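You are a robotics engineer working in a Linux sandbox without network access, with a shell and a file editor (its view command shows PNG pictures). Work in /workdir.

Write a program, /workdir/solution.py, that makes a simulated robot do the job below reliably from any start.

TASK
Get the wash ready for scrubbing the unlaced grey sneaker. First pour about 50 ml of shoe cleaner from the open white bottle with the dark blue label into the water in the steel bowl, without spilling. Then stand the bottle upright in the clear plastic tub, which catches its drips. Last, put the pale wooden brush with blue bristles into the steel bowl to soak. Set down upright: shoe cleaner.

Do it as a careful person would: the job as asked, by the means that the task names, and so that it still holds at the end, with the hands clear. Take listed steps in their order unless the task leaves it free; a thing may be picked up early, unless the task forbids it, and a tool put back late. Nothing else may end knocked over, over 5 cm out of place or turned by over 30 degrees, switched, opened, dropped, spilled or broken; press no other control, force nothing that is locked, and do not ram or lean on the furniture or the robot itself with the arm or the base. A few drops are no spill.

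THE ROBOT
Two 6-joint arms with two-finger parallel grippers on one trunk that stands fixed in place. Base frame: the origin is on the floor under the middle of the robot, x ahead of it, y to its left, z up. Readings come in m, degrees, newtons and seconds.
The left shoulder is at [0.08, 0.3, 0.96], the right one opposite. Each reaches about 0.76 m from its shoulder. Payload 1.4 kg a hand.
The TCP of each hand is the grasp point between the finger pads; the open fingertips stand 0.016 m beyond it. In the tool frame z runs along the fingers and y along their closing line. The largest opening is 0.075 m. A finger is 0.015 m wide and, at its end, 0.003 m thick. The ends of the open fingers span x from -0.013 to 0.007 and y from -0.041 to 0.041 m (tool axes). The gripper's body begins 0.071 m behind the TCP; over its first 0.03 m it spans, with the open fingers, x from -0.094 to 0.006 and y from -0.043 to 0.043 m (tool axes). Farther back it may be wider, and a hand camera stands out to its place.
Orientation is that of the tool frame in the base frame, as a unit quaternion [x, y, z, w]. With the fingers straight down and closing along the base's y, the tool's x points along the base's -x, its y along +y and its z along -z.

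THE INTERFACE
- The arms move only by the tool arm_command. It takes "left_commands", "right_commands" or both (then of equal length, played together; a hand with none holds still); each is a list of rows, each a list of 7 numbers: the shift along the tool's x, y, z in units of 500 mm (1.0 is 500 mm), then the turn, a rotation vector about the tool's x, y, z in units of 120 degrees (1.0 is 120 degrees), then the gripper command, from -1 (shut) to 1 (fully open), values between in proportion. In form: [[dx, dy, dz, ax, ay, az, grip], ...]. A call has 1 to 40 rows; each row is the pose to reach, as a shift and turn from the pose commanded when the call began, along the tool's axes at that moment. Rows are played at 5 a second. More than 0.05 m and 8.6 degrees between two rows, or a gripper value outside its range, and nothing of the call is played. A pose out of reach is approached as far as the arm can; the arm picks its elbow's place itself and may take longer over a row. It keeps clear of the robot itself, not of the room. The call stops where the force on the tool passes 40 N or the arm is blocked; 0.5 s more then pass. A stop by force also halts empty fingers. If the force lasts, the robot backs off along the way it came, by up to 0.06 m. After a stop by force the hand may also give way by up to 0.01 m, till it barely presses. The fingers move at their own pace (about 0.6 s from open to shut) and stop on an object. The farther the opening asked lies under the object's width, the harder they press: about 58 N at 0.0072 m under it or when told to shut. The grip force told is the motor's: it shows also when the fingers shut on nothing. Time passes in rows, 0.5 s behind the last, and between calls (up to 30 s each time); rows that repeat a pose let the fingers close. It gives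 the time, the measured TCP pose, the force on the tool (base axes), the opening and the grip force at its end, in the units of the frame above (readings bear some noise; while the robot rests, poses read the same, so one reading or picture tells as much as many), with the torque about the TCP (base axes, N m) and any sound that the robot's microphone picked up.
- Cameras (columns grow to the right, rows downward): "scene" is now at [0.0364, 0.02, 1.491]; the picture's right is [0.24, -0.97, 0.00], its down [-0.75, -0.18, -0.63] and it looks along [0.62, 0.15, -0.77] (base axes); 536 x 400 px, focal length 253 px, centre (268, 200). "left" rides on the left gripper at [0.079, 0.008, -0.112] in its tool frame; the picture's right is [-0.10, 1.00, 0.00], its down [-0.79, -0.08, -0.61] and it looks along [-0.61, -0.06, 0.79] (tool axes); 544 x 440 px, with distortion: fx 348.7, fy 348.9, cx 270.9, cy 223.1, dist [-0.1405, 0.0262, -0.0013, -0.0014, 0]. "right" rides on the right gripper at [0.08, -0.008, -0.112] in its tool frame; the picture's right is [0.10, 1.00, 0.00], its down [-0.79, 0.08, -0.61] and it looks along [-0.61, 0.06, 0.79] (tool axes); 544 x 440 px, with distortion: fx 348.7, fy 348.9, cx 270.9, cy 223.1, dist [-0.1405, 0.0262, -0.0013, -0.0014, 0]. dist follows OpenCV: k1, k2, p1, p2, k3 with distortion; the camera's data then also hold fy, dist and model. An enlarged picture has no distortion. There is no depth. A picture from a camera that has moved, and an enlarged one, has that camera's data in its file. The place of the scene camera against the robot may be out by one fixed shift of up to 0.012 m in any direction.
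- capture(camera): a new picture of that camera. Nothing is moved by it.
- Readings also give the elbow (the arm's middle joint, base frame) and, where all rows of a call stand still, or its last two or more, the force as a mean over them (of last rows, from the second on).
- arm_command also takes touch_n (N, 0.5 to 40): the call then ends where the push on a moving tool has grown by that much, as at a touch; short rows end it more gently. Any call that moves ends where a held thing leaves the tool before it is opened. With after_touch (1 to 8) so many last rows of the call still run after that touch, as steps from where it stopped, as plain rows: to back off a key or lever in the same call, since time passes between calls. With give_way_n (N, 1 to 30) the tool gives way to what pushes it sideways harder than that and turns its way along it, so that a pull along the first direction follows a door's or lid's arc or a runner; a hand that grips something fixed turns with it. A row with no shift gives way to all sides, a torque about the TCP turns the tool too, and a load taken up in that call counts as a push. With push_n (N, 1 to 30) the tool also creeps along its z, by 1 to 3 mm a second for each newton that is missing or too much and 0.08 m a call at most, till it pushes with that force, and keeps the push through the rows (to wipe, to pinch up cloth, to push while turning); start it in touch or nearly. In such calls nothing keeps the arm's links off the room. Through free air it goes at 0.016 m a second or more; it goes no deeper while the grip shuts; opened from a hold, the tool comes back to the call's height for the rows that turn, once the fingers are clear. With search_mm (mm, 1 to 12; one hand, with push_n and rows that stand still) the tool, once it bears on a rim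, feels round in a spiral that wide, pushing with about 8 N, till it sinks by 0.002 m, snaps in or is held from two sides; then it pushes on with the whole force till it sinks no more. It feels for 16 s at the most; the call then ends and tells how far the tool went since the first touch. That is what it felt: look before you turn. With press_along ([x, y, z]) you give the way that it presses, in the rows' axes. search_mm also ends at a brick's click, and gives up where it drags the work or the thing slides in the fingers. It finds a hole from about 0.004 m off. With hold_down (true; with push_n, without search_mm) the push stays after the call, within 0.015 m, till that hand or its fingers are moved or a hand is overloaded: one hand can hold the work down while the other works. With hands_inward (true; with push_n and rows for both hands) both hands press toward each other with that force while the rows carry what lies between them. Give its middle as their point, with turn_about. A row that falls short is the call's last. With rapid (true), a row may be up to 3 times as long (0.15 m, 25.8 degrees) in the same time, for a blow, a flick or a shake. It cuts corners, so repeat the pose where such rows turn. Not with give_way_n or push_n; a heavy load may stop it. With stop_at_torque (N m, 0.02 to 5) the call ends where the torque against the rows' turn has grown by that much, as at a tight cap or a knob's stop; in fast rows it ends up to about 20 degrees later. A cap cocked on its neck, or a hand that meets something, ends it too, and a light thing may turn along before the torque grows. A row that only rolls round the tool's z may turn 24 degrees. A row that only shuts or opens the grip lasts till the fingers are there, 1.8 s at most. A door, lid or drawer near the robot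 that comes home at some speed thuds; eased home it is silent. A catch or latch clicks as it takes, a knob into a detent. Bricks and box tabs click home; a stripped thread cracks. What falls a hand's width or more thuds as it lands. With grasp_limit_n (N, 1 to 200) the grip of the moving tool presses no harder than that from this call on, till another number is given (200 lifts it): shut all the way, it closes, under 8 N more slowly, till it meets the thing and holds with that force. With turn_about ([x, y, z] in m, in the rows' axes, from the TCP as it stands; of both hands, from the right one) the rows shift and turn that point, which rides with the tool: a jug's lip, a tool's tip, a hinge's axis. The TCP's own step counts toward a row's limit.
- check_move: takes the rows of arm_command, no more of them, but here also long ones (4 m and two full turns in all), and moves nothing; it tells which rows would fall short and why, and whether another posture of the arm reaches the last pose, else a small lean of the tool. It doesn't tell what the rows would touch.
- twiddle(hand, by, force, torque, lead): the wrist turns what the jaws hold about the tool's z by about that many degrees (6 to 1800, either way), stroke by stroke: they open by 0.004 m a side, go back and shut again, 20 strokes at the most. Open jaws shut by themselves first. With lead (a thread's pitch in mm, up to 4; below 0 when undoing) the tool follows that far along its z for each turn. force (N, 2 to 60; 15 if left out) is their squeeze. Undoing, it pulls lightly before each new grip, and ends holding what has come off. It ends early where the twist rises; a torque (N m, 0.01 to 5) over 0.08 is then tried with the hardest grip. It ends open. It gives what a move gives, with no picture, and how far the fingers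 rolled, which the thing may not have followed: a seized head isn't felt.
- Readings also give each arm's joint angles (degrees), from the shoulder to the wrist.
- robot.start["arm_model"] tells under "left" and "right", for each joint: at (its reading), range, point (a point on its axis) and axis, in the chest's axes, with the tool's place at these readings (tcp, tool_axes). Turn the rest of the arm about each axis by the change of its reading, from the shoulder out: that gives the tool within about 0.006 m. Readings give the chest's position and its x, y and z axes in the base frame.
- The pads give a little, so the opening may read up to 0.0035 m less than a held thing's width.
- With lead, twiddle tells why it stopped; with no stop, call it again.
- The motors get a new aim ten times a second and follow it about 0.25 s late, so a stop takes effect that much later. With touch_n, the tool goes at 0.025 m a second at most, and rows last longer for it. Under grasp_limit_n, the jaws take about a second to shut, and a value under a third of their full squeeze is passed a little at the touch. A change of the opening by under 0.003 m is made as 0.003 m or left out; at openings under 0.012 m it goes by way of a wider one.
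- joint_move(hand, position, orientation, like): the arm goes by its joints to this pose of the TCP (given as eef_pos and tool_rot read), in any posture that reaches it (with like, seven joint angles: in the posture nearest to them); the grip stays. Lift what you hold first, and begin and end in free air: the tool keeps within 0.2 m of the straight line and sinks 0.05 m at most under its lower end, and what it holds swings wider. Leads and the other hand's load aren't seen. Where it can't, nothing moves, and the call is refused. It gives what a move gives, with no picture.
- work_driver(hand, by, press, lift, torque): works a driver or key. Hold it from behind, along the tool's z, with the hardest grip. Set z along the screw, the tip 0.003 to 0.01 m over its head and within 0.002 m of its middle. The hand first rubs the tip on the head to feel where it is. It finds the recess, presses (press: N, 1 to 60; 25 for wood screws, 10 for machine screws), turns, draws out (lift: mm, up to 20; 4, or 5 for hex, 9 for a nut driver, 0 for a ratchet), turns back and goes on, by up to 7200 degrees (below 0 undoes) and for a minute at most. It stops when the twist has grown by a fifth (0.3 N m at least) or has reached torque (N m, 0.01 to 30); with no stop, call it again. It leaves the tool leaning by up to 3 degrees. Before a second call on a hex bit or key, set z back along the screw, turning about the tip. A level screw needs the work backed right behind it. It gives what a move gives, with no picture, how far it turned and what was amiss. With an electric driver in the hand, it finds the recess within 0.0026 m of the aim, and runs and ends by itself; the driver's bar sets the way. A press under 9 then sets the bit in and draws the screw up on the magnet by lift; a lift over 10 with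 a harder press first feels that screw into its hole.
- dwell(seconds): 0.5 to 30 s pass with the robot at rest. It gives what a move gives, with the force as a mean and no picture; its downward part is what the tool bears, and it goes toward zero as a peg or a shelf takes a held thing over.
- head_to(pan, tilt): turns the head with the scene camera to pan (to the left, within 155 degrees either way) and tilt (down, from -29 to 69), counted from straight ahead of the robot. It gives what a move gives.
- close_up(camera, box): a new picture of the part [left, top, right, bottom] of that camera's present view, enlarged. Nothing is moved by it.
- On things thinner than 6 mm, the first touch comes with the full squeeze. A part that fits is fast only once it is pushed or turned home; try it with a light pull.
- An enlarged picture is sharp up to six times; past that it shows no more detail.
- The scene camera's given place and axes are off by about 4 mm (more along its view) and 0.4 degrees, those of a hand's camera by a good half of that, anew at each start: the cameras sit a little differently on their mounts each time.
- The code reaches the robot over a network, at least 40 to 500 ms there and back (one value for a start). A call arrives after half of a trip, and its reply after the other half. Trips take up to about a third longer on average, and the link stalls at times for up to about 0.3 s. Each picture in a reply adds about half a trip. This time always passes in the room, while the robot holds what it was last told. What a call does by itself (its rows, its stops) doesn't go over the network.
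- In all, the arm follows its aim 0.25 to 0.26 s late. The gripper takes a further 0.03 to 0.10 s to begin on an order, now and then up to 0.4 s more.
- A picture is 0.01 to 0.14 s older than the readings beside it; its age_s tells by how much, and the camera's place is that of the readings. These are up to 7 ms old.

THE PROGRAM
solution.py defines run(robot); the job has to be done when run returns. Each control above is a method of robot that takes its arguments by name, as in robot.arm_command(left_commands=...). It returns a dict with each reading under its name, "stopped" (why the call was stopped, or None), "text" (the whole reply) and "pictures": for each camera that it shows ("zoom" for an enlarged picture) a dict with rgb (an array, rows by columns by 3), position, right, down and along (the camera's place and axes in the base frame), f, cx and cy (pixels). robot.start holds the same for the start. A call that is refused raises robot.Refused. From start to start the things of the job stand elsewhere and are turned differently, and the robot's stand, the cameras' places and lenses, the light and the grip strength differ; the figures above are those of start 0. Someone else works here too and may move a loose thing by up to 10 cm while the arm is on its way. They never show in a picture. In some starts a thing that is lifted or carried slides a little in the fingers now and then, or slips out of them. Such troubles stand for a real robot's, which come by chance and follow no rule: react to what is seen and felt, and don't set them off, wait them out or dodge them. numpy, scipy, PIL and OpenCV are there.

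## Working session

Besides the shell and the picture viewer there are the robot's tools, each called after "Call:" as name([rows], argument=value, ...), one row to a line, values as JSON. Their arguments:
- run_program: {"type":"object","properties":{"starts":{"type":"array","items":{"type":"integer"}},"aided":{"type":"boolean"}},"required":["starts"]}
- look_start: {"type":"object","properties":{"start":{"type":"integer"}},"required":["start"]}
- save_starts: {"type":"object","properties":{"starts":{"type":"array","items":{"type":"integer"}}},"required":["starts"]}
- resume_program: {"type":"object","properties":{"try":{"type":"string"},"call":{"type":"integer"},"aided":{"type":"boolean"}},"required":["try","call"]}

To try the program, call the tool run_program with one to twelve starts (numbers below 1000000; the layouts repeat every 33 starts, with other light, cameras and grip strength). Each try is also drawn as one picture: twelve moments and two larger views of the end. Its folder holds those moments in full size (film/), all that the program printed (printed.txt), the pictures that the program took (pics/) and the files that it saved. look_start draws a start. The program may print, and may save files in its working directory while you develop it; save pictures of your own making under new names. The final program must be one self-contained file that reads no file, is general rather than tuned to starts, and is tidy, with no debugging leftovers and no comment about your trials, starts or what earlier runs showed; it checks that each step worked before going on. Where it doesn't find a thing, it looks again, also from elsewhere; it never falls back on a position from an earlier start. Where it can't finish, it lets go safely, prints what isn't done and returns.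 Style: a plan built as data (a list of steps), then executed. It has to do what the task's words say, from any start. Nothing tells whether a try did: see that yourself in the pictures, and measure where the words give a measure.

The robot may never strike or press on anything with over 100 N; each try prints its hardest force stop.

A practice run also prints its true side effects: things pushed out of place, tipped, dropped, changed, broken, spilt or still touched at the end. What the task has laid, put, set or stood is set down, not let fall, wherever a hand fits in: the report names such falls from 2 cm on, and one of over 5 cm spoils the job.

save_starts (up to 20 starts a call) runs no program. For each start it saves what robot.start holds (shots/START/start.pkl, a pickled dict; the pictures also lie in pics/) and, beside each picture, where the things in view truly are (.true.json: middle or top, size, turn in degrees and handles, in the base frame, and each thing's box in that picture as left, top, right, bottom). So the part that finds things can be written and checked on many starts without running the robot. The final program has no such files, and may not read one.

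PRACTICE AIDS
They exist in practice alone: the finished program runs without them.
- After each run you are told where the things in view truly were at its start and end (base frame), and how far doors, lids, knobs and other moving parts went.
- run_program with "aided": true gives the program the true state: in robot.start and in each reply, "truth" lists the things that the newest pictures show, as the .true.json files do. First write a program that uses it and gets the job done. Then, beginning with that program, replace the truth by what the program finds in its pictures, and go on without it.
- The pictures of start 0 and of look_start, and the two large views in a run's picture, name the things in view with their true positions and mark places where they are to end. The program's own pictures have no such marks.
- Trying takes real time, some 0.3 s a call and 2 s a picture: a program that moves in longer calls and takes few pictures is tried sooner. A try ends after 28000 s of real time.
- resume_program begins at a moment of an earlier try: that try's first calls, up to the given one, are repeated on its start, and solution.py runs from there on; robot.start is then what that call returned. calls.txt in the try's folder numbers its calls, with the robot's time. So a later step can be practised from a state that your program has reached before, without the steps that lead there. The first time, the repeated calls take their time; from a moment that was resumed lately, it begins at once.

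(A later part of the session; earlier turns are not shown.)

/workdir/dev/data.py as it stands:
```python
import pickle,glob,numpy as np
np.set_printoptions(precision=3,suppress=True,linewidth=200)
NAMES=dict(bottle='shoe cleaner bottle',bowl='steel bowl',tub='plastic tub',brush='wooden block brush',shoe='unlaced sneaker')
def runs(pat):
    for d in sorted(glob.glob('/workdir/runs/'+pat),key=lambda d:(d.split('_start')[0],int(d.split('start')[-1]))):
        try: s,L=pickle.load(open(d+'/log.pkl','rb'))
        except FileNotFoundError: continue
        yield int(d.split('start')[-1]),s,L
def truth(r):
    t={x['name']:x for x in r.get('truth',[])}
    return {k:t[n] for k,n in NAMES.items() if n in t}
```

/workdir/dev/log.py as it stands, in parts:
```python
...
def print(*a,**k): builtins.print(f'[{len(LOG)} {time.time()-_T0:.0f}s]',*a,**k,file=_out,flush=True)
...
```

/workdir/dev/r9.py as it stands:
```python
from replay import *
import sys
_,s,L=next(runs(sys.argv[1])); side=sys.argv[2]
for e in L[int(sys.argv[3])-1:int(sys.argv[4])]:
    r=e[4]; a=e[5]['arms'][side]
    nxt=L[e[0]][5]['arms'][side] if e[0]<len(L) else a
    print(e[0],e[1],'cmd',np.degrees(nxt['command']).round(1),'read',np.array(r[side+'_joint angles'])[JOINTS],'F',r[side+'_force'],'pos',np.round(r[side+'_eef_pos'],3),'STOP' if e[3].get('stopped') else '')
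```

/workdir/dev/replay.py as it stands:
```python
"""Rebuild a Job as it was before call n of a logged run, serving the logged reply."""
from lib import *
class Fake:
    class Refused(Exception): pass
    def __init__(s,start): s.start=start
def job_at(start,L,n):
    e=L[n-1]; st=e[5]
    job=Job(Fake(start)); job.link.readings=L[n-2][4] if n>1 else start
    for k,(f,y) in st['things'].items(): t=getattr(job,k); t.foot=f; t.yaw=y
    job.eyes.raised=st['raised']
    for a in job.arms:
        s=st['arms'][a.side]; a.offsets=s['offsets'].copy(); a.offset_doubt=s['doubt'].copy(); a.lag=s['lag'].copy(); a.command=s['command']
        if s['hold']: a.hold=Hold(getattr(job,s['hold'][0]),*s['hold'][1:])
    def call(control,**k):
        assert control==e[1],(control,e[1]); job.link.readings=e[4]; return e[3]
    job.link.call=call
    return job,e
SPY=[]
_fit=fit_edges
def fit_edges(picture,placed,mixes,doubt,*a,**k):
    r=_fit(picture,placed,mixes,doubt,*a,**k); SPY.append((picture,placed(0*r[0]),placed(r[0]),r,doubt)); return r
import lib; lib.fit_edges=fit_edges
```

Call:
run_program(starts=[26,6,31,22,13,2,3,10,11,15,17,18], aided=true)

```text
start 26: the program ran to its end; ended at 744 s after 298 calls; force stops 0; side effects: none; picture: runs/021_start26/film.png
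truly, at the start (base frame, m): shoe cleaner bottle middle [0.752, 0.037, 0.844], turned -160.0 degrees; steel bowl middle [0.578, 0.21, 0.793], turned -48.0 degrees; plastic tub middle [0.767, -0.234, 0.77], turned 47.0 degrees; wooden block brush middle [0.577, -0.01, 0.772], turned 58.0 degrees; shoelace middle [0.571, 0.479, 0.752]; unlaced sneaker middle [0.754, 0.35, 0.814], turned 157.0 degrees
truly, at the end (base frame, m): shoe cleaner bottle middle [0.77, -0.234, 0.848], turned 173.0 degrees; steel bowl middle [0.578, 0.21, 0.793], turned -48.0 degrees; plastic tub middle [0.767, -0.234, 0.77], turned 47.0 degrees; wooden block brush middle [0.577, 0.215, 0.801], turned -9.0 degrees; shoelace middle [0.571, 0.479, 0.752]
truly, parts that move: small spray bottle trigger turns from 0 (shut) to 20 (open) degrees: -0 at the start, -0 to -0 on the way, -0 at the end

start 6: the program ran to its end; ended at 402 s after 183 calls; force stops 0; side effects: none; picture: runs/021_start6/film.png
truly, at the start (base frame, m): shoe cleaner bottle middle [0.708, 0.076, 0.844], turned -142.0 degrees; steel bowl middle [0.54, 0.222, 0.793], turned -95.0 degrees; plastic tub middle [0.714, -0.201, 0.77], turned -117.0 degrees; wooden block brush middle [0.563, -0.086, 0.772], turned 87.0 degrees; shoelace middle [0.536, 0.514, 0.752]; unlaced sneaker middle [0.719, 0.385, 0.814], turned 157.0 degrees
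truly, at the end (base frame, m): shoe cleaner bottle middle [0.717, -0.2, 0.848], turned -146.0 degrees; steel bowl middle [0.54, 0.222, 0.793], turned -95.0 degrees; plastic tub middle [0.714, -0.201, 0.77], turned -117.0 degrees; wooden block brush middle [0.526, 0.218, 0.801], turned 170.0 degrees; shoelace middle [0.536, 0.514, 0.752]; unlaced sneaker middle [0.719, 0.385, 0.814], turned 157.0 degrees

start 31: the program ran to its end; ended at 372 s after 166 calls; force stops 0; side effects: none; picture: runs/021_start31/film.png
truly, at the start (base frame, m): shoe cleaner bottle middle [0.772, 0.024, 0.844], turned 132.0 degrees; steel bowl middle [0.58, 0.113, 0.793], turned -45.0 degrees; plastic tub middle [0.746, -0.221, 0.77], turned 172.0 degrees; wooden block brush middle [0.587, -0.139, 0.772], turned 105.0 degrees; shoelace middle [0.536, 0.443, 0.752]; unlaced sneaker middle [0.719, 0.314, 0.814], turned 157.0 degrees
truly, at the end (base frame, m): shoe cleaner bottle middle [0.747, -0.22, 0.848], turned 105.0 degrees; steel bowl middle [0.58, 0.113, 0.793], turned -45.0 degrees; plastic tub middle [0.746, -0.221, 0.77], turned 173.0 degrees; wooden block brush middle [0.58, 0.112, 0.801], turned -131.0 degrees; shoelace middle [0.536, 0.443, 0.752]

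start 22: the program ran to its end; ended at 288 s after 168 calls; force stops 0; side effects: none; picture: runs/021_start22/film.png
truly, at the start (base frame, m): shoe cleaner bottle middle [0.627, 0.049, 0.844], turned 26.0 degrees; steel bowl middle [0.488, 0.136, 0.793], turned -50.0 degrees; plastic tub middle [0.716, -0.061, 0.77], turned 44.0 degrees; wooden block brush middle [0.441, -0.104, 0.772], turned -57.0 degrees; shoelace middle [0.43, 0.479, 0.752]; unlaced sneaker middle [0.613, 0.35, 0.814], turned 157.0 degrees; horsehair brush middle [0.791, 0.267, 0.771], turned 1.0 degrees
truly, at the end (base frame, m): shoe cleaner bottle middle [0.711, -0.06, 0.848], turned 14.0 degrees; steel bowl middle [0.488, 0.136, 0.793], turned -50.0 degrees; plastic tub middle [0.716, -0.061, 0.77], turned 44.0 degrees; wooden block brush middle [0.494, 0.13, 0.801], turned -20.0 degrees; shoelace middle [0.43, 0.479, 0.752]; unlaced sneaker middle [0.613, 0.35, 0.814], turned 157.0 degrees

start 13: the program ran to its end; ended at 414 s after 187 calls; force stops 0; side effects: none; picture: runs/021_start13/film.png
truly, at the start (base frame, m): shoe cleaner bottle middle [0.734, 0.181, 0.844], turned -177.0 degrees; steel bowl middle [0.476, 0.221, 0.793], turned -52.0 degrees; plastic tub middle [0.678, 0.008, 0.77], turned -80.0 degrees; wooden block brush middle [0.497, -0.118, 0.772], turned -58.0 degrees; shoelace middle [0.465, 0.514, 0.752]; unlaced sneaker middle [0.648, 0.385, 0.814], turned 157.0 degrees; horsehair brush middle [0.826, 0.303, 0.771], turned 1.0 degrees
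truly, at the end (base frame, m): shoe cleaner bottle middle [0.679, 0.005, 0.848], turned 162.0 degrees; steel bowl middle [0.476, 0.221, 0.793], turned -52.0 degrees; plastic tub middle [0.678, 0.008, 0.77], turned -80.0 degrees; wooden block brush middle [0.479, 0.218, 0.801], turned -10.0 degrees; shoelace middle [0.465, 0.514, 0.752]; unlaced sneaker middle [0.648, 0.385, 0.814], turned 157.0 degrees

start 2: the program ran to its end; ended at 327 s after 175 calls; force stops 0; side effects: none; picture: runs/021_start2/film.png
truly, at the start (base frame, m): shoe cleaner bottle middle [0.665, 0.08, 0.844], turned 119.0 degrees; steel bowl middle [0.515, 0.2, 0.793], turned -120.0 degrees; plastic tub middle [0.658, -0.215, 0.77], turned 67.0 degrees; wooden block brush middle [0.461, -0.027, 0.772], turned 81.0 degrees; shoelace middle [0.501, 0.479, 0.752]; unlaced sneaker middle [0.684, 0.35, 0.814], turned 157.0 degrees
truly, at the end (base frame, m): shoe cleaner bottle middle [0.659, -0.215, 0.848], turned 93.0 degrees; steel bowl middle [0.515, 0.2, 0.793], turned -120.0 degrees; plastic tub middle [0.658, -0.215, 0.77], turned 67.0 degrees; wooden block brush middle [0.515, 0.205, 0.801], turned 168.0 degrees; shoelace middle [0.501, 0.479, 0.752]; unlaced sneaker middle [0.684, 0.35, 0.814], turned 157.0 degrees

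start 3: the program ran to its end; ended at 309 s after 147 calls; force stops 0; side effects: none; picture: runs/021_start3/film.png
truly, at the start (base frame, m): shoe cleaner bottle middle [0.699, -0.02, 0.844], turned 107.0 degrees; steel bowl middle [0.48, 0.169, 0.793], turned -146.0 degrees; plastic tub middle [0.619, -0.264, 0.77], turned -8.0 degrees; wooden block brush middle [0.363, -0.023, 0.772], turned -155.0 degrees; shoelace middle [0.465, 0.443, 0.752]; unlaced sneaker middle [0.648, 0.314, 0.814], turned 157.0 degrees
truly, at the end (base frame, m): shoe cleaner bottle middle [0.624, -0.264, 0.848], turned 79.0 degrees; steel bowl middle [0.48, 0.169, 0.793], turned -146.0 degrees; plastic tub middle [0.62, -0.264, 0.77], turned -8.0 degrees; wooden block brush middle [0.479, 0.17, 0.8], turned 163.0 degrees; shoelace middle [0.465, 0.443, 0.752]; unlaced sneaker middle [0.648, 0.314, 0.814], turned 157.0 degrees

start 10: the program ran to its end; ended at 359 s after 151 calls; force stops 0; side effects: none; picture: runs/021_start10/film.png
truly, at the start (base frame, m): shoe cleaner bottle middle [0.651, 0.052, 0.844], turned 40.0 degrees; steel bowl middle [0.508, 0.19, 0.793], turned 22.0 degrees; plastic tub middle [0.675, -0.097, 0.77], turned 31.0 degrees; wooden block brush middle [0.439, 0.004, 0.772], turned 166.0 degrees; shoelace middle [0.501, 0.479, 0.752]; unlaced sneaker middle [0.684, 0.35, 0.814], turned 157.0 degrees
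truly, at the end (base frame, m): shoe cleaner bottle middle [0.677, -0.099, 0.848], turned 33.0 degrees; steel bowl middle [0.508, 0.19, 0.793], turned 22.0 degrees; plastic tub middle [0.675, -0.097, 0.77], turned 31.0 degrees; wooden block brush middle [0.506, 0.193, 0.801], turned 164.0 degrees; shoelace middle [0.501, 0.479, 0.752]; unlaced sneaker middle [0.684, 0.35, 0.814], turned 157.0 degrees

start 11: the program ran to its end; ended at 317 s after 157 calls; force stops 0; side effects: none; picture: runs/021_start11/film.png
truly, at the start (base frame, m): shoe cleaner bottle middle [0.7, 0.001, 0.844], turned -19.0 degrees; steel bowl middle [0.47, 0.164, 0.793], turned 138.0 degrees; plastic tub middle [0.686, -0.187, 0.77], turned -127.0 degrees; wooden block brush middle [0.456, -0.054, 0.772], turned 122.0 degrees; shoelace middle [0.465, 0.443, 0.752]; unlaced sneaker middle [0.648, 0.314, 0.814], turned 157.0 degrees
truly, at the end (base frame, m): shoe cleaner bottle middle [0.69, -0.187, 0.848], turned -35.0 degrees; steel bowl middle [0.47, 0.164, 0.793], turned 138.0 degrees; plastic tub middle [0.686, -0.187, 0.77], turned -127.0 degrees; wooden block brush middle [0.475, 0.164, 0.801], turned 50.0 degrees; shoelace middle [0.465, 0.443, 0.752]; unlaced sneaker middle [0.648, 0.314, 0.814], turned 157.0 degrees

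start 15: the program ran to its end; ended at 288 s after 149 calls; force stops 0; side effects: none; picture: runs/021_start15/film.png
truly, at the start (base frame, m): shoe cleaner bottle middle [0.717, 0.105, 0.844], turned -113.0 degrees; steel bowl middle [0.533, 0.184, 0.793], turned 146.0 degrees; plastic tub middle [0.688, -0.054, 0.77], turned 124.0 degrees; wooden block brush middle [0.489, -0.028, 0.772], turned -49.0 degrees; shoelace middle [0.501, 0.479, 0.752]; unlaced sneaker middle [0.684, 0.35, 0.814], turned 157.0 degrees
truly, at the end (base frame, m): shoe cleaner bottle middle [0.69, -0.054, 0.848], turned -143.0 degrees; steel bowl middle [0.533, 0.184, 0.793], turned 146.0 degrees; plastic tub middle [0.688, -0.054, 0.77], turned 124.0 degrees; wooden block brush middle [0.533, 0.184, 0.8], turned -14.0 degrees; shoelace middle [0.501, 0.479, 0.752]; unlaced sneaker middle [0.684, 0.35, 0.814], turned 157.0 degrees

start 17: the program ran to its end; ended at 353 s after 155 calls; force stops 0; side effects: none; picture: runs/021_start17/film.png
truly, at the start (base frame, m): shoe cleaner bottle middle [0.678, 0.122, 0.844], turned -81.0 degrees; steel bowl middle [0.499, 0.201, 0.793], turned 63.0 degrees; plastic tub middle [0.662, -0.25, 0.77], turned 154.0 degrees; wooden block brush middle [0.424, -0.035, 0.772], turned -75.0 degrees; shoelace middle [0.501, 0.479, 0.752]; unlaced sneaker middle [0.684, 0.35, 0.814], turned 157.0 degrees
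truly, at the end (base frame, m): shoe cleaner bottle middle [0.661, -0.25, 0.848], turned -101.0 degrees; steel bowl middle [0.499, 0.201, 0.793], turned 63.0 degrees; plastic tub middle [0.662, -0.25, 0.77], turned 154.0 degrees; wooden block brush middle [0.498, 0.206, 0.801], turned -13.0 degrees; shoelace middle [0.501, 0.479, 0.752]; unlaced sneaker middle [0.684, 0.35, 0.814], turned 157.0 degrees

start 18: the program ran to its end; ended at 268 s after 133 calls; force stops 0; side effects: none; picture: runs/021_start18/film.png
truly, at the start (base frame, m): shoe cleaner bottle middle [0.645, 0.105, 0.844], turned -5.0 degrees; steel bowl middle [0.509, 0.184, 0.793], turned -45.0 degrees; plastic tub middle [0.694, -0.134, 0.77], turned 153.0 degrees; wooden block brush middle [0.587, 0.033, 0.772], turned -30.0 degrees; shoelace middle [0.465, 0.514, 0.752]; unlaced sneaker middle [0.648, 0.385, 0.814], turned 157.0 degrees; horsehair brush middle [0.826, 0.303, 0.771], turned 1.0 degrees
truly, at the end (base frame, m): shoe cleaner bottle middle [0.698, -0.134, 0.848], turned -35.0 degrees; steel bowl middle [0.509, 0.184, 0.793], turned -45.0 degrees; plastic tub middle [0.694, -0.134, 0.77], turned 153.0 degrees; wooden block brush middle [0.515, 0.183, 0.801], turned -2.0 degrees; shoelace middle [0.465, 0.514, 0.752]; unlaced sneaker middle [0.648, 0.385, 0.814], turned 157.0 degrees
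truly, parts that move: small spray bottle trigger turns from 0 (shut) to 20 (open) degrees: -0 at the start, -0 to -0 on the way, -0 at the end
```

```bash
cd /workdir; cat > dev/sum.sh <<'EOF'
for d in runs/$1_*; do echo "== $d"; grep -E "Trouble|Done|Not done|TRUTH" $d/notes.txt | cut -c1-170 | sed 's/stopped in row.*held thing left.*/SLIP/' | head -${2:-14}; echo "   dips $(grep ' dip ' $d/notes.txt | sed 's/.*dip //' | awk '$2>2.4||$1>86' | tr '\n' ';')"; done
EOF
bash dev/sum.sh 021 16
```

```text
== runs/021_start10
[117 996s] TRUTH moved brush [0.439, 0.004, 0.772] [0.52, -0.053, 0.772] 167.0 0
[119 1004s] Trouble while trying to take the brush: the brush is not where it was.
[143 1114s] TRUTH moved brush [0.507, 0.189, 0.812] [0.506, 0.193, 0.801] 164.0 67
[151 1139s] Done: about 50 ml poured, the bottle is in the tub, the brush is in the bowl.
   dips 87.0 0.3;91.0 5.1;92.4 14.3;93.4 25.9;94.2 37.6;95.0 49.8;
== runs/021_start11
[118 906s] TRUTH moved brush [0.456, -0.054, 0.772] [0.55, -0.02, 0.772] 118.0 0
[120 911s] Trouble while trying to take the brush: the brush is not where it was.
[149 1023s] TRUTH moved brush [0.472, 0.167, 0.809] [0.475, 0.164, 0.801] 50.0 67
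[157 1047s] Done: about 51 ml poured, the bottle is in the tub, the brush is in the bowl.
   dips 87.0 -0.1;91.0 4.6;92.4 13.4;93.5 23.9;94.6 36.8;95.5 50.8;
== runs/021_start13
[25 84s] Trouble while trying to bring the bottle within reach: the left arm was stopped: SLIP
[40 134s] Trouble while trying to bring the bottle within reach: the left arm was stopped: SLIP
[179 1142s] TRUTH moved brush [0.479, 0.222, 0.804] [0.479, 0.218, 0.801] -10.0 68
[187 1165s] Done: about 49 ml poured, the bottle is in the tub, the brush is in the bowl.
   dips 87.0 -1.1;91.0 2.1;95.0 24.2;94.9 39.7;94.9 49.2;
== runs/021_start15
[42 169s] TRUTH moved bottle [0.566, 0.038, 0.844] [0.568, 0.035, 0.844] -125.0 1
[149 1047s] Done: about 49 ml poured, the bottle is in the tub, the brush is in the bowl.
   dips 87.0 0.2;91.0 2.5;92.7 10.0;94.2 23.5;95.0 37.2;95.7 49.4;
== runs/021_start17
[27 92s] Trouble while trying to take the bottle: the right arm was stopped: SLIP
[42 144s] Trouble while trying to take the bottle: the right arm was stopped: SLIP
[138 1028s] TRUTH moved brush [0.424, -0.035, 0.772] [0.421, -0.036, 0.772] -76.0 0
[147 1063s] TRUTH moved brush [0.497, 0.202, 0.804] [0.498, 0.206, 0.801] -13.0 67
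[155 1087s] Done: about 49 ml poured, the bottle is in the tub, the brush is in the bowl.
   dips 87.0 -0.3;91.0 5.1;92.3 14.2;93.4 23.8;94.5 37.5;95.2 49.3;
== runs/021_start18
[103 915s] TRUTH moved bottle [0.695, -0.134, 0.848] [0.698, -0.134, 0.848] -35.0 0
[125 1002s] TRUTH moved brush [0.515, 0.185, 0.804] [0.515, 0.183, 0.801] -2.0 67
[133 1023s] Done: about 49 ml poured, the bottle is in the tub, the brush is in the bowl.
   dips 87.0 0.3;91.0 6.9;92.1 16.4;93.0 27.2;93.8 39.1;94.3 49.3;
== runs/021_start2
[32 104s] Trouble while trying to pour 50 ml of cleaner into the bowl: the right arm was stopped: SLIP
[49 153s] Trouble while trying to take the bottle: the right arm was stopped: SLIP
[167 1169s] TRUTH moved brush [0.515, 0.201, 0.804] [0.515, 0.205, 0.801] 168.0 68
[175 1190s] Done: about 49 ml poured, the bottle is in the tub, the brush is in the bowl.
   dips 87.0 0.0;91.0 7.0;92.1 17.9;92.7 28.7;93.4 39.2;94.1 49.2;
== runs/021_start22
[129 831s] Trouble while trying to put the brush into the bowl: the left arm was stopped: SLIP
[160 936s] TRUTH moved brush [0.495, 0.133, 0.805] [0.494, 0.13, 0.801] -20.0 67
[168 959s] Done: about 49 ml poured, the bottle is in the tub, the brush is in the bowl.
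   dips 87.0 -0.7;91.0 6.0;92.1 18.1;92.6 27.0;93.6 39.0;94.2 49.2;
== runs/021_start26
[64 270s] Trouble while trying to pour 50 ml of cleaner into the bowl: the right arm was stopped: stopped in row 20 (right hand): the arm was blocked; the commanded pose 
[92 435s] Trouble while trying to pour 50 ml of cleaner into the bowl: the right arm was stopped: stopped in row 20 (right hand): the arm was blocked; the commanded pose 
[111 531s] Trouble while trying to pour 50 ml of cleaner into the bowl: the right arm was stopped: stopped in row 20 (right hand): the arm was blocked; the commanded pose
[128 612s] Trouble while trying to pour 50 ml of cleaner into the bowl: the right arm was stopped: stopped in row 20 (right hand): the arm was blocked; the commanded pose
[169 988s] Trouble while trying to pour 50 ml of cleaner into the bowl: the right arm was stopped: stopped in row 20 (right hand): the arm was blocked; the commanded pose
[262 1527s] TRUTH moved bottle [0.765, -0.233, 0.849] [0.77, -0.234, 0.848] 173.0 0
[280 1609s] TRUTH moved brush [0.577, -0.01, 0.772] [0.576, -0.009, 0.776] 59.0 4
[290 1657s] TRUTH moved brush [0.58, 0.211, 0.808] [0.577, 0.215, 0.801] -9.0 66
[298 1684s] Done: about 49 ml poured, the bottle is in the tub, the brush is in the bowl.
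   dips 87.0 0.8;91.0 5.8;55.0 14.8;56.0 15.1;57.9 14.9;59.9 16.0;61.7 15.5;63.6 16.6;65.4 16.2;67.3 16.0;69.2 16.0;71.1 16.1;73.0 15.7;74.9 17.0;76.6 16.9;78.5 16.8;80.3 16.0;82.3 16.8;84.1 16.4;86.0 16.9;87.7 16.8;89.6 17.6;91.3 20.4;92.7 28.4;93.6 36.9;94.9 48.6;
== runs/021_start3
[108 921s] Trouble while trying to stand the bottle in the tub: the right arm cannot reach there.
[113 956s] TRUTH moved brush [0.363, -0.023, 0.772] [0.306, 0.041, 0.772] -159.0 0
[115 960s] Trouble while trying to take the brush: the brush is not where it was.
[147 1083s] Done: about 49 ml poured, the bottle is in the tub, the brush is in the bowl.
   dips 87.0 0.5;91.0 4.4;92.5 13.7;93.6 24.9;94.5 37.4;95.3 48.5;
== runs/021_start31
[122 925s] TRUTH moved bottle [0.744, -0.221, 0.848] [0.747, -0.22, 0.848] 105.0 0
[129 973s] TRUTH moved brush [0.587, -0.139, 0.772] [0.626, -0.197, 0.772] 107.0 0
[131 979s] Trouble while trying to take the brush: the brush is not where it was.
[148 1050s] TRUTH moved brush [0.626, -0.197, 0.772] [0.631, -0.194, 0.773] 118.0 2
[158 1096s] TRUTH moved brush [0.581, 0.109, 0.806] [0.58, 0.112, 0.801] -131.0 67
[166 1122s] Done: about 49 ml poured, the bottle is in the tub, the brush is in the bowl.
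   dips 87.0 -0.4;91.0 7.6;91.9 17.2;92.8 29.0;93.3 39.0;94.1 49.2;
== runs/021_start6
[30 101s] Trouble while trying to take the bottle: the right arm was stopped: SLIP
[44 153s] Trouble while trying to take the bottle: the right arm was stopped: SLIP
[61 209s] Trouble while trying to take the bottle: the right arm was stopped: SLIP
[62 228s] TRUTH moved bottle [0.693, 0.069, 0.845] [0.692, 0.072, 0.844] -129.0 0
[166 1249s] TRUTH moved brush [0.563, -0.086, 0.772] [0.559, -0.086, 0.773] 85.0 3
[175 1279s] TRUTH moved brush [0.551, 0.214, 0.81] [0.526, 0.218, 0.801] 170.0 67
[183 1295s] Done: about 49 ml poured, the bottle is in the tub, the brush is in the bowl.
   dips 87.0 1.6;91.0 6.3;92.3 13.5;93.6 26.9;94.1 37.7;95.1 49.3;
```

```bash
cd /workdir/dev; sed -n '/^\[5[5-9] /,/^\[76 /p' ../runs/021_start26/notes.txt | cut -c1-220; python r9.py 021_start26 right 56 66 | cut -c1-200; python r9.py 021_start26 right 86 93 | cut -c1-200;  python r9.py 021_start26 right 166 170 | cut -c1-200; echo; sed -n '/^\[10[0-9] /p' ../runs/021_start3/notes.txt | cut -c1-220; python r9.py 021_start3 right 104 110 | cut -c1-200
```

```text
[55 227s] held bottle foot [101.    0.5  41. ] pitch 21.8 w 0.0595 load 1.95 tilt 0.4 true tilt 0 est-true [2. 2. 2.]
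[56 230s] watch bottle foot [101.    0.5  41. ] pitch 21.8 w 0.0595 load 1.95 tilt 0.2 true tilt 0 est-true [ 3. -2. -3.]
[57 244s]  move right err [-2.  0. -8.] rot [-0.3  1.1  0.1] bottle foot [101.    0.5  41. ] pitch 21.8 w 0.0595 load 2.27 tilt 48.1 true tilt 49 est-true [-5. -5. -6.]
[58 248s]  move right err [-0.  0.  1.] rot [0.2 0.1 0.1] bottle foot [101.    0.5  41. ] pitch 21.8 w 0.0595 load 2.31 tilt 49.0 true tilt 50 est-true [-6. -4. -6.]
[64 270s] STOP stopped in row 20 (right hand): the arm was blocked; the commanded pose is now the measured one
[64 270s] pour raised the right arm was stopped: stopped in row 20 (right hand): the arm was blocked; the commanded pose is now the measured one
[64 270s] Trouble while trying to pour 50 ml of cleaner into the bowl: the right arm was stopped: stopped in row 20 (right hand): the arm was blocked; the commanded pose is now the measured one.
[69 282s] == done shift
[69 282s] == done take
[70 285s] held bottle foot [99.5  0.1 41.1] pitch 21.8 w 0.0595 load 2.31 tilt 47.9 true tilt 48 est-true [-6. -4. -5.]
[71 288s] watch bottle foot [99.5  0.1 41.1] pitch 21.8 w 0.0595 load 2.31 tilt 47.9 true tilt 48 est-true [-6. -4. -5.]
[72 301s]  move right err [1. 1. 3.] rot [-0.2 -0.4  0.3] bottle foot [99.5  0.1 41.1] pitch 21.8 w 0.0595 load 2.39 tilt 0.5 true tilt 1 est-true [ 4. -2. -4.]
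[74 307s] held bottle foot [99.3  0.9 40.9] pitch 21.8 w 0.0595 load 2.39 tilt 0.5 true tilt 1 est-true [ 4. -1. -4.]
[75 310s] watch bottle foot [99.3  0.9 40.9] pitch 21.8 w 0.0595 load 2.39 tilt 0.5 true tilt 1 est-true [ 4. -1. -4.]
[76 322s]  move right err [-2.  1.  7.] rot [ 0.5 -0.   0.1] bottle foot [99.3  0.9 40.9] pitch 21.8 w 0.0595 load 2.45 tilt 49.1 true tilt 50 est-true [-7. -2. -6.]
56 close_up cmd [36.2 60.6 35.3  6.9 91.3 -1. ] read [36.1 61.7 35.6  9.5 91.2 -1. ] F [12.9, 8.1, 0.6] pos [0.645 0.121 1.001] 
57 arm_command cmd [ 41.9  75.   43.4 -38.5  86.8 -46.6] read [ 41.9  76.4  44.4 -35.1  86.8 -45.5] F [5.0, 5.7, -3.3] pos [0.641 0.192 0.936] 
58 arm_command cmd [ 41.8  74.8  43.3 -38.9  86.7 -46.8] read [ 41.8  76.1  44.1 -35.6  86.7 -45.8] F [-6.9, -7.3, -3.3] pos [0.642 0.191 0.944] 
59 close_up cmd [ 41.8  74.8  43.3 -38.9  86.7 -46.8] read [ 41.8  76.1  44.1 -35.6  86.7 -45.8] F [-6.9, -7.3, -3.3] pos [0.642 0.191 0.944] 
60 dwell cmd [ 41.8  74.8  43.3 -38.9  86.7 -46.8] read [ 41.8  76.2  44.  -35.6  86.8 -45.7] F [-5.5, -4.7, -1.6] pos [0.642 0.191 0.944] 
61 close_up cmd [ 41.8  74.8  43.3 -38.9  86.7 -46.8] read [ 41.8  76.2  44.  -35.6  86.8 -45.7] F [-5.5, -4.7, -1.6] pos [0.642 0.191 0.944] 
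62 dwell cmd [ 41.8  74.8  43.3 -38.9  86.7 -46.8] read [ 41.8  76.2  44.  -35.6  86.8 -45.8] F [-4.7, -4.4, -1.0] pos [0.642 0.191 0.944] 
63 close_up cmd [ 41.8  74.8  43.3 -38.9  86.7 -46.8] read [ 41.8  76.2  44.  -35.6  86.8 -45.8] F [-4.7, -4.4, -1.0] pos [0.642 0.191 0.944] 
64 arm_command cmd [ 41.8  75.4  44.2 -35.9  86.8 -48.2] read [ 41.8  76.7  44.9 -32.6  86.8 -47.3] F [0.5, 1.0, 0.0] pos [0.641 0.189 0.918] STOP
65 joint_move cmd [ 41.8  75.4  44.2 -35.9  86.8 -48.2] read [ 41.8  76.6  44.9 -32.4  86.8 -47.3] F [4.8, 3.9, -3.1] pos [0.641 0.189 0.918] 
66 close_up cmd [ 41.8  75.4  44.2 -35.9  86.8 -48.2] read [ 41.8  76.6  44.9 -32.4  86.8 -47.3] F [4.8, 3.9, -3.1] pos [0.641 0.189 0.918] 
86 arm_command cmd [ 41.7  75.1  43.5 -39.   86.6 -64.9] read [ 41.6  76.1  44.7 -35.8  86.5 -63.8] F [4.2, 3.8, -1.0] pos [0.648 0.183 0.951] 
87 close_up cmd [ 41.7  75.1  43.5 -39.   86.6 -64.9] read [ 41.6  76.1  44.7 -35.8  86.5 -63.8] F [4.2, 3.8, -1.0] pos [0.648 0.183 0.951] 
88 arm_command cmd [ 41.7  75.1  43.5 -39.   86.6 -68.9] read [ 41.6  75.9  44.6 -35.6  86.6 -68.2] F [-6.4, -5.8, -0.7] pos [0.649 0.182 0.956] 
89 close_up cmd [ 41.7  75.1  43.5 -39.   86.6 -68.9] read [ 41.6  75.9  44.6 -35.6  86.6 -68.2] F [-6.4, -5.8, -0.7] pos [0.649 0.182 0.956] 
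90 arm_command cmd [ 41.7  75.1  43.5 -39.   86.6 -72.9] read [ 41.6  76.1  43.9 -35.5  86.5 -72.1] F [0.8, 1.3, -1.3] pos [0.65  0.182 0.963] 
91 close_up cmd [ 41.7  75.1  43.5 -39.   86.6 -72.9] read [ 41.6  76.1  43.9 -35.5  86.5 -72.1] F [0.8, 1.3, -1.3] pos [0.65  0.182 0.963] 
92 arm_command cmd [ 41.6  75.5  44.  -35.8  86.5 -76.3] read [ 41.6  76.5  44.8 -32.5  86.5 -75.2] F [1.0, 1.0, -0.7] pos [0.65  0.181 0.94 ] STOP
93 joint_move cmd [ 41.6  75.5  44.  -35.8  86.5 -76.3] read [ 41.6  76.4  45.  -32.4  86.5 -75.2] F [10.0, 8.6, -4.4] pos [0.65  0.18  0.939] 
166 close_up cmd [ 42.3  72.6  45.6 -38.9  87.8 -84.6] read [ 42.3  73.7  46.4 -35.7  87.9 -84. ] F [-3.5, -2.9, -2.1] pos [0.645 0.182 0.982] 
167 dwell cmd [ 42.3  72.6  45.6 -38.9  87.8 -84.6] read [ 42.3  73.7  46.4 -35.7  87.9 -84. ] F [-3.7, -2.5, -1.0] pos [0.645 0.182 0.982] 
168 close_up cmd [ 42.3  72.6  45.6 -38.9  87.8 -84.6] read [ 42.3  73.7  46.4 -35.7  87.9 -84. ] F [-3.7, -2.5, -1.0] pos [0.645 0.182 0.982] 
169 arm_command cmd [ 42.3  73.   45.7 -36.2  87.9 -85.8] read [ 42.3  74.   46.6 -32.8  87.9 -84.5] F [0.9, -0.3, -0.9] pos [0.645 0.182 0.965] STOP
170 joint_move cmd [ 42.3  73.   45.7 -36.2  87.9 -85.8] read [ 42.2  73.9  46.6 -33.   87.9 -84.6] F [8.0, 7.6, -2.9] pos [0.646 0.181 0.967] 

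[100 883s]  move right err [ 1. -1.  3.] rot [-0.  -0.4  0.1] bottle foot [106.5  -3.3  32.2] pitch 18.0 w 0.0595 load 2.54 tilt 0.4 true tilt 1 est-true [-3. -1.  2.]
[102 888s] held bottle foot [107.4  -2.1  32.1] pitch 18.1 w 0.0595 load 2.54 tilt 0.6 true tilt 1 est-true [-4. -0.  1.]
[103 891s] watch bottle foot [107.4  -2.1  32.1] pitch 18.1 w 0.0595 load 2.54 tilt 0.8 true tilt 1 est-true [-2. -0.  3.]
[104 899s]  move right err [2. 0. 5.] rot [ 0.3 -0.8  0.1] bottle foot [107.4  -2.1  32.1] pitch 18.1 w 0.0595 load 2.51 tilt 0.9 true tilt 1 est-true [-1. -1.  3.]
[105 904s]  move right err [-0.  0. -0.] rot [-0.1  0.1  0.1] bottle foot [107.4  -2.1  32.1] pitch 18.1 w 0.0595 load 2.52 tilt 0.2 true tilt 1 est-true [-0. -1.  4.]
[106 911s]  move right err [1. 1. 4.] rot [-0.1 -0.6  0.2] bottle foot [107.4  -2.1  32.1] pitch 18.1 w 0.0595 load 2.52 tilt 0.6 true tilt 1 est-true [-1.  0.  3.]
[107 917s]  unload err [ 3.  0. 10.] rot [-0.  -1.1  0.1] bottle foot [107.4  -2.1  32.1] pitch 18.1 w 0.0595 load 0.00 tilt 1.1 true tilt 1 est-true [-0. -1.  5.]
[108 921s]  grip right 0.075 0.075 0.1
[108 921s] move raised the right arm cannot reach there
[108 921s] stand_in_tub raised the right arm cannot reach there
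[108 921s] Trouble while trying to stand the bottle in the tub: the right arm cannot reach there.
104 arm_command cmd [  3.3  25.5 113.3 -37.2  88.7  -1.4] read [  3.2  26.2 113.8 -35.3  88.4  -1.2] F [1.1, 0.8, -1.3] pos [ 0.62  -0.265  0.944] 
105 arm_command cmd [  3.4  25.6 113.4 -37.   88.7  -1.4] read [  3.3  26.4 114.  -34.7  88.6  -1.5] F [-0.6, 0.0, -2.8] pos [ 0.618 -0.265  0.939] 
106 arm_command cmd [  3.4  34.8 116.2 -48.9  88.8  -1.4] read [  3.4  35.3 116.6 -46.9  88.6  -1.5] F [1.4, -1.1, -2.1] pos [ 0.62  -0.264  0.883] 
107 arm_command cmd [  3.4  36.6 117.1 -46.3  88.8  -1.3] read [  3.3  35.5 116.7 -47.2  88.6  -1.5] F [-0.8, 0.7, 3.9] pos [ 0.62  -0.265  0.881] 
108 arm_command cmd [  3.4  36.6 117.1 -46.3  88.8  -1.3] read [  3.4  35.5 116.7 -47.2  88.6  -1.5] F [0.1, -0.6, -0.2] pos [ 0.62  -0.264  0.882] 
109 arm_command cmd [-25.5   6.1 100.   71.3  88.6  -2.6] read [-25.6   6.5 100.1  71.5  88.6  -2.7] F [1.4, -1.2, -0.1] pos [ 0.301 -0.413  0.968] 
110 close_up cmd [-25.5   6.1 100.   71.3  88.6  -2.6] read [-25.6   6.5 100.1  71.5  88.6  -2.7] F [1.4, -1.2, -0.1] pos [ 0.301 -0.413  0.968] 
```

```bash
cd /workdir/dev; sed -n '/^\[2[6-9] /,/^\[80 /p' ../runs/021_start6/notes.txt | grep -v raised | cut -c1-200; python - <<'EOF'
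from data import *
for i,s,L in runs('021*'):
    for e in L:
        if e[3].get('stopped') and 'left the tool' in e[3]['stopped']:
            sd='left' if 'left hand' in e[3]['stopped'] else 'right'; r=e[4]; p=L[e[0]-2][4]
            print(i,e[0],e[3]['stopped'][:20],'w',p[sd+'_width'],r[sd+'_width'],'z',p[sd+'_eef_pos'][2],r[sd+'_eef_pos'][2],[l for l in str(e[3].get('sound',''))[:50].split('\n')])
EOF
```

```text
[26 80s]  move right err [-1.  1. -2.] rot [-0.2  0.2 -0.1] 
[27 85s]  move right err [ 2. -0.  2.] rot [ 0.3 -0.4 -0.1] 
[28 92s] sight True right shoe cleaner bottle offs [ 0.6  0.4 -0.2 -0.9  1.  -2.8] [-5.  6.  1.] tcp-foot [ -0.  -1. 121.]
[29 97s]  grip right 0.0 0.0595 53.3
[30 101s] STOP stopped in row 6 (right hand): the held thing left the tool; the commanded pose is now the measured one
[30 101s] Trouble while trying to take the bottle: the right arm was stopped: stopped in row 6 (right hand): the held thing left the tool; the commanded pose is now the measured one.
[32 105s]  grip right 0.075 0.075 0.1
[33 110s]  move right err [ 0. -1. -7.] rot [-0.4  0.3  0.1] 
[36 121s] survey changed [('shoe cleaner bottle', array([0.6993, 0.0808, 0.75  ]))]
[36 121s] == done shift
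[39 132s]  move right err [-1. -0. -0.] rot [-0.1  0.   0.1] 
[40 137s] sight True right shoe cleaner bottle offs [ 0.6  0.3  0.  -1.   1.  -2.9] [-6.  6.  2.] tcp-foot [-60. -36. 135.]
[41 142s]  move right err [1. 0. 1.] rot [ 0.  -0.1 -0. ] 
[42 145s] sight True right shoe cleaner bottle offs [ 0.6  0.5 -0.1 -1.1  1.  -3. ] [-6.  6.  2.] tcp-foot [ -2.  -2. 114.]
[43 149s]  grip right 0.0 0.0601 52.7
[44 153s] STOP stopped in row 7 (right hand): the held thing left the tool; the commanded pose is now the measured one
[44 153s] Trouble while trying to take the bottle: the right arm was stopped: stopped in row 7 (right hand): the held thing left the tool; the commanded pose is now the measured one.
[46 157s]  grip right 0.075 0.0747 0.0
[47 161s]  move right err [ 1. -1. -4.] rot [-0.3  0.2  0. ] 
[50 170s] survey changed [('shoe cleaner bottle', array([0.6953, 0.0748, 0.75  ]))]
[50 170s] == done shift
[56 186s]  move right err [ 1. -0.  3.] rot [ 0.2 -0.1 -0.1] 
[57 189s] sight True right shoe cleaner bottle offs [ 0.6  0.5 -0.1 -1.2  0.8 -3. ] [-6.  6.  2.] tcp-foot [-62. -22. 138.]
[58 195s]  move right err [-1.  3.  3.] rot [ 0.2 -0.   0.2] 
[59 198s] sight True right shoe cleaner bottle offs [ 0.6  0.5 -0.1 -1.3  0.9 -3.1] [-7.  6.  2.] tcp-foot [ -1.   2. 117.]
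[60 202s]  grip right 0.0 0.0608 52.9
[61 209s] STOP stopped in row 8 (right hand): the held thing left the tool; the commanded pose is now the measured one
[61 209s] Trouble while trying to take the bottle: the right arm was stopped: stopped in row 8 (right hand): the held thing left the tool; the commanded pose is now the measured one.
[62 228s] TRUTH moved bottle [0.693, 0.069, 0.845] [0.692, 0.072, 0.844] -129.0 0
[63 228s]  grip right 0.075 0.075 0.0
[64 253s]  move right err [ 2. -0. -3.] rot [-0.2  0.   0.2] 
[67 303s] survey changed [('shoe cleaner bottle', array([0.6894, 0.0798, 0.75  ]))]
[67 303s] == done shift
[73 423s]  move right err [-0.  1.  1.] rot [ 0.2 -0.  -0. ] 
[74 428s] sight True right shoe cleaner bottle offs [ 0.6  0.5 -0.1 -1.3  0.8 -3.1] [-7.  6.  2.] tcp-foot [-63. -23. 135.]
[75 484s]  move right err [0. 1. 2.] rot [ 0.2 -0.4 -0.1] 
[76 491s] sight True right shoe cleaner bottle offs [ 0.5  0.5 -0.2 -1.3  0.8 -3.1] [-7.  6.  2.] tcp-foot [  1.  -1. 116.]
[77 524s]  grip right 0.0 0.0611 53.2
[78 544s]  move right err [ 2. -0. -4.] rot [ 0.  -0.2 -0.1] bottle foot [112.1   0.1  31.9] pitch 16.5 w 0.0611 load 2.17 tilt 0.4 true tilt 0 est-true [-2. -2. -3.]
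[78 544s] == done take
[79 547s] held bottle foot [112.    1.4  31.4] pitch 16.3 w 0.0611 load 2.17 tilt 0.7 true tilt 0 est-true [-2. -2. -2.]
[80 550s] watch bottle foot [112.    1.4  31.4] pitch 16.3 w 0.0611 load 2.17 tilt 0.7 true tilt 0 est-true [-2. -2. -2.]
2 32 stopped in row 7 (ri w 0.0612 0.0 z 0.8748 0.9588 ['']
2 49 stopped in row 7 (ri w 0.061 0.0235 z 0.8544 0.9168 ['']
6 30 stopped in row 6 (ri w 0.0595 0.0232 z 0.8697 0.9246 ['']
6 44 stopped in row 7 (ri w 0.0601 0.0341 z 0.8635 0.9159 ['']
6 61 stopped in row 8 (ri w 0.0608 0.0232 z 0.8666 0.9232 ['']
13 25 stopped in row 5 (le w 0.0237 0.0 z 0.9429 0.9889 ['']
13 40 stopped in row 5 (le w 0.0237 0.0 z 0.9419 0.9935 ['']
17 27 stopped in row 7 (ri w 0.0608 0.0232 z 0.8776 0.9328 ['']
17 42 stopped in row 8 (ri w 0.0606 0.0231 z 0.8777 0.9314 ['']
22 129 stopped in row 5 (le w 0.0401 0.0 z 0.8256 0.8907 ['']
```

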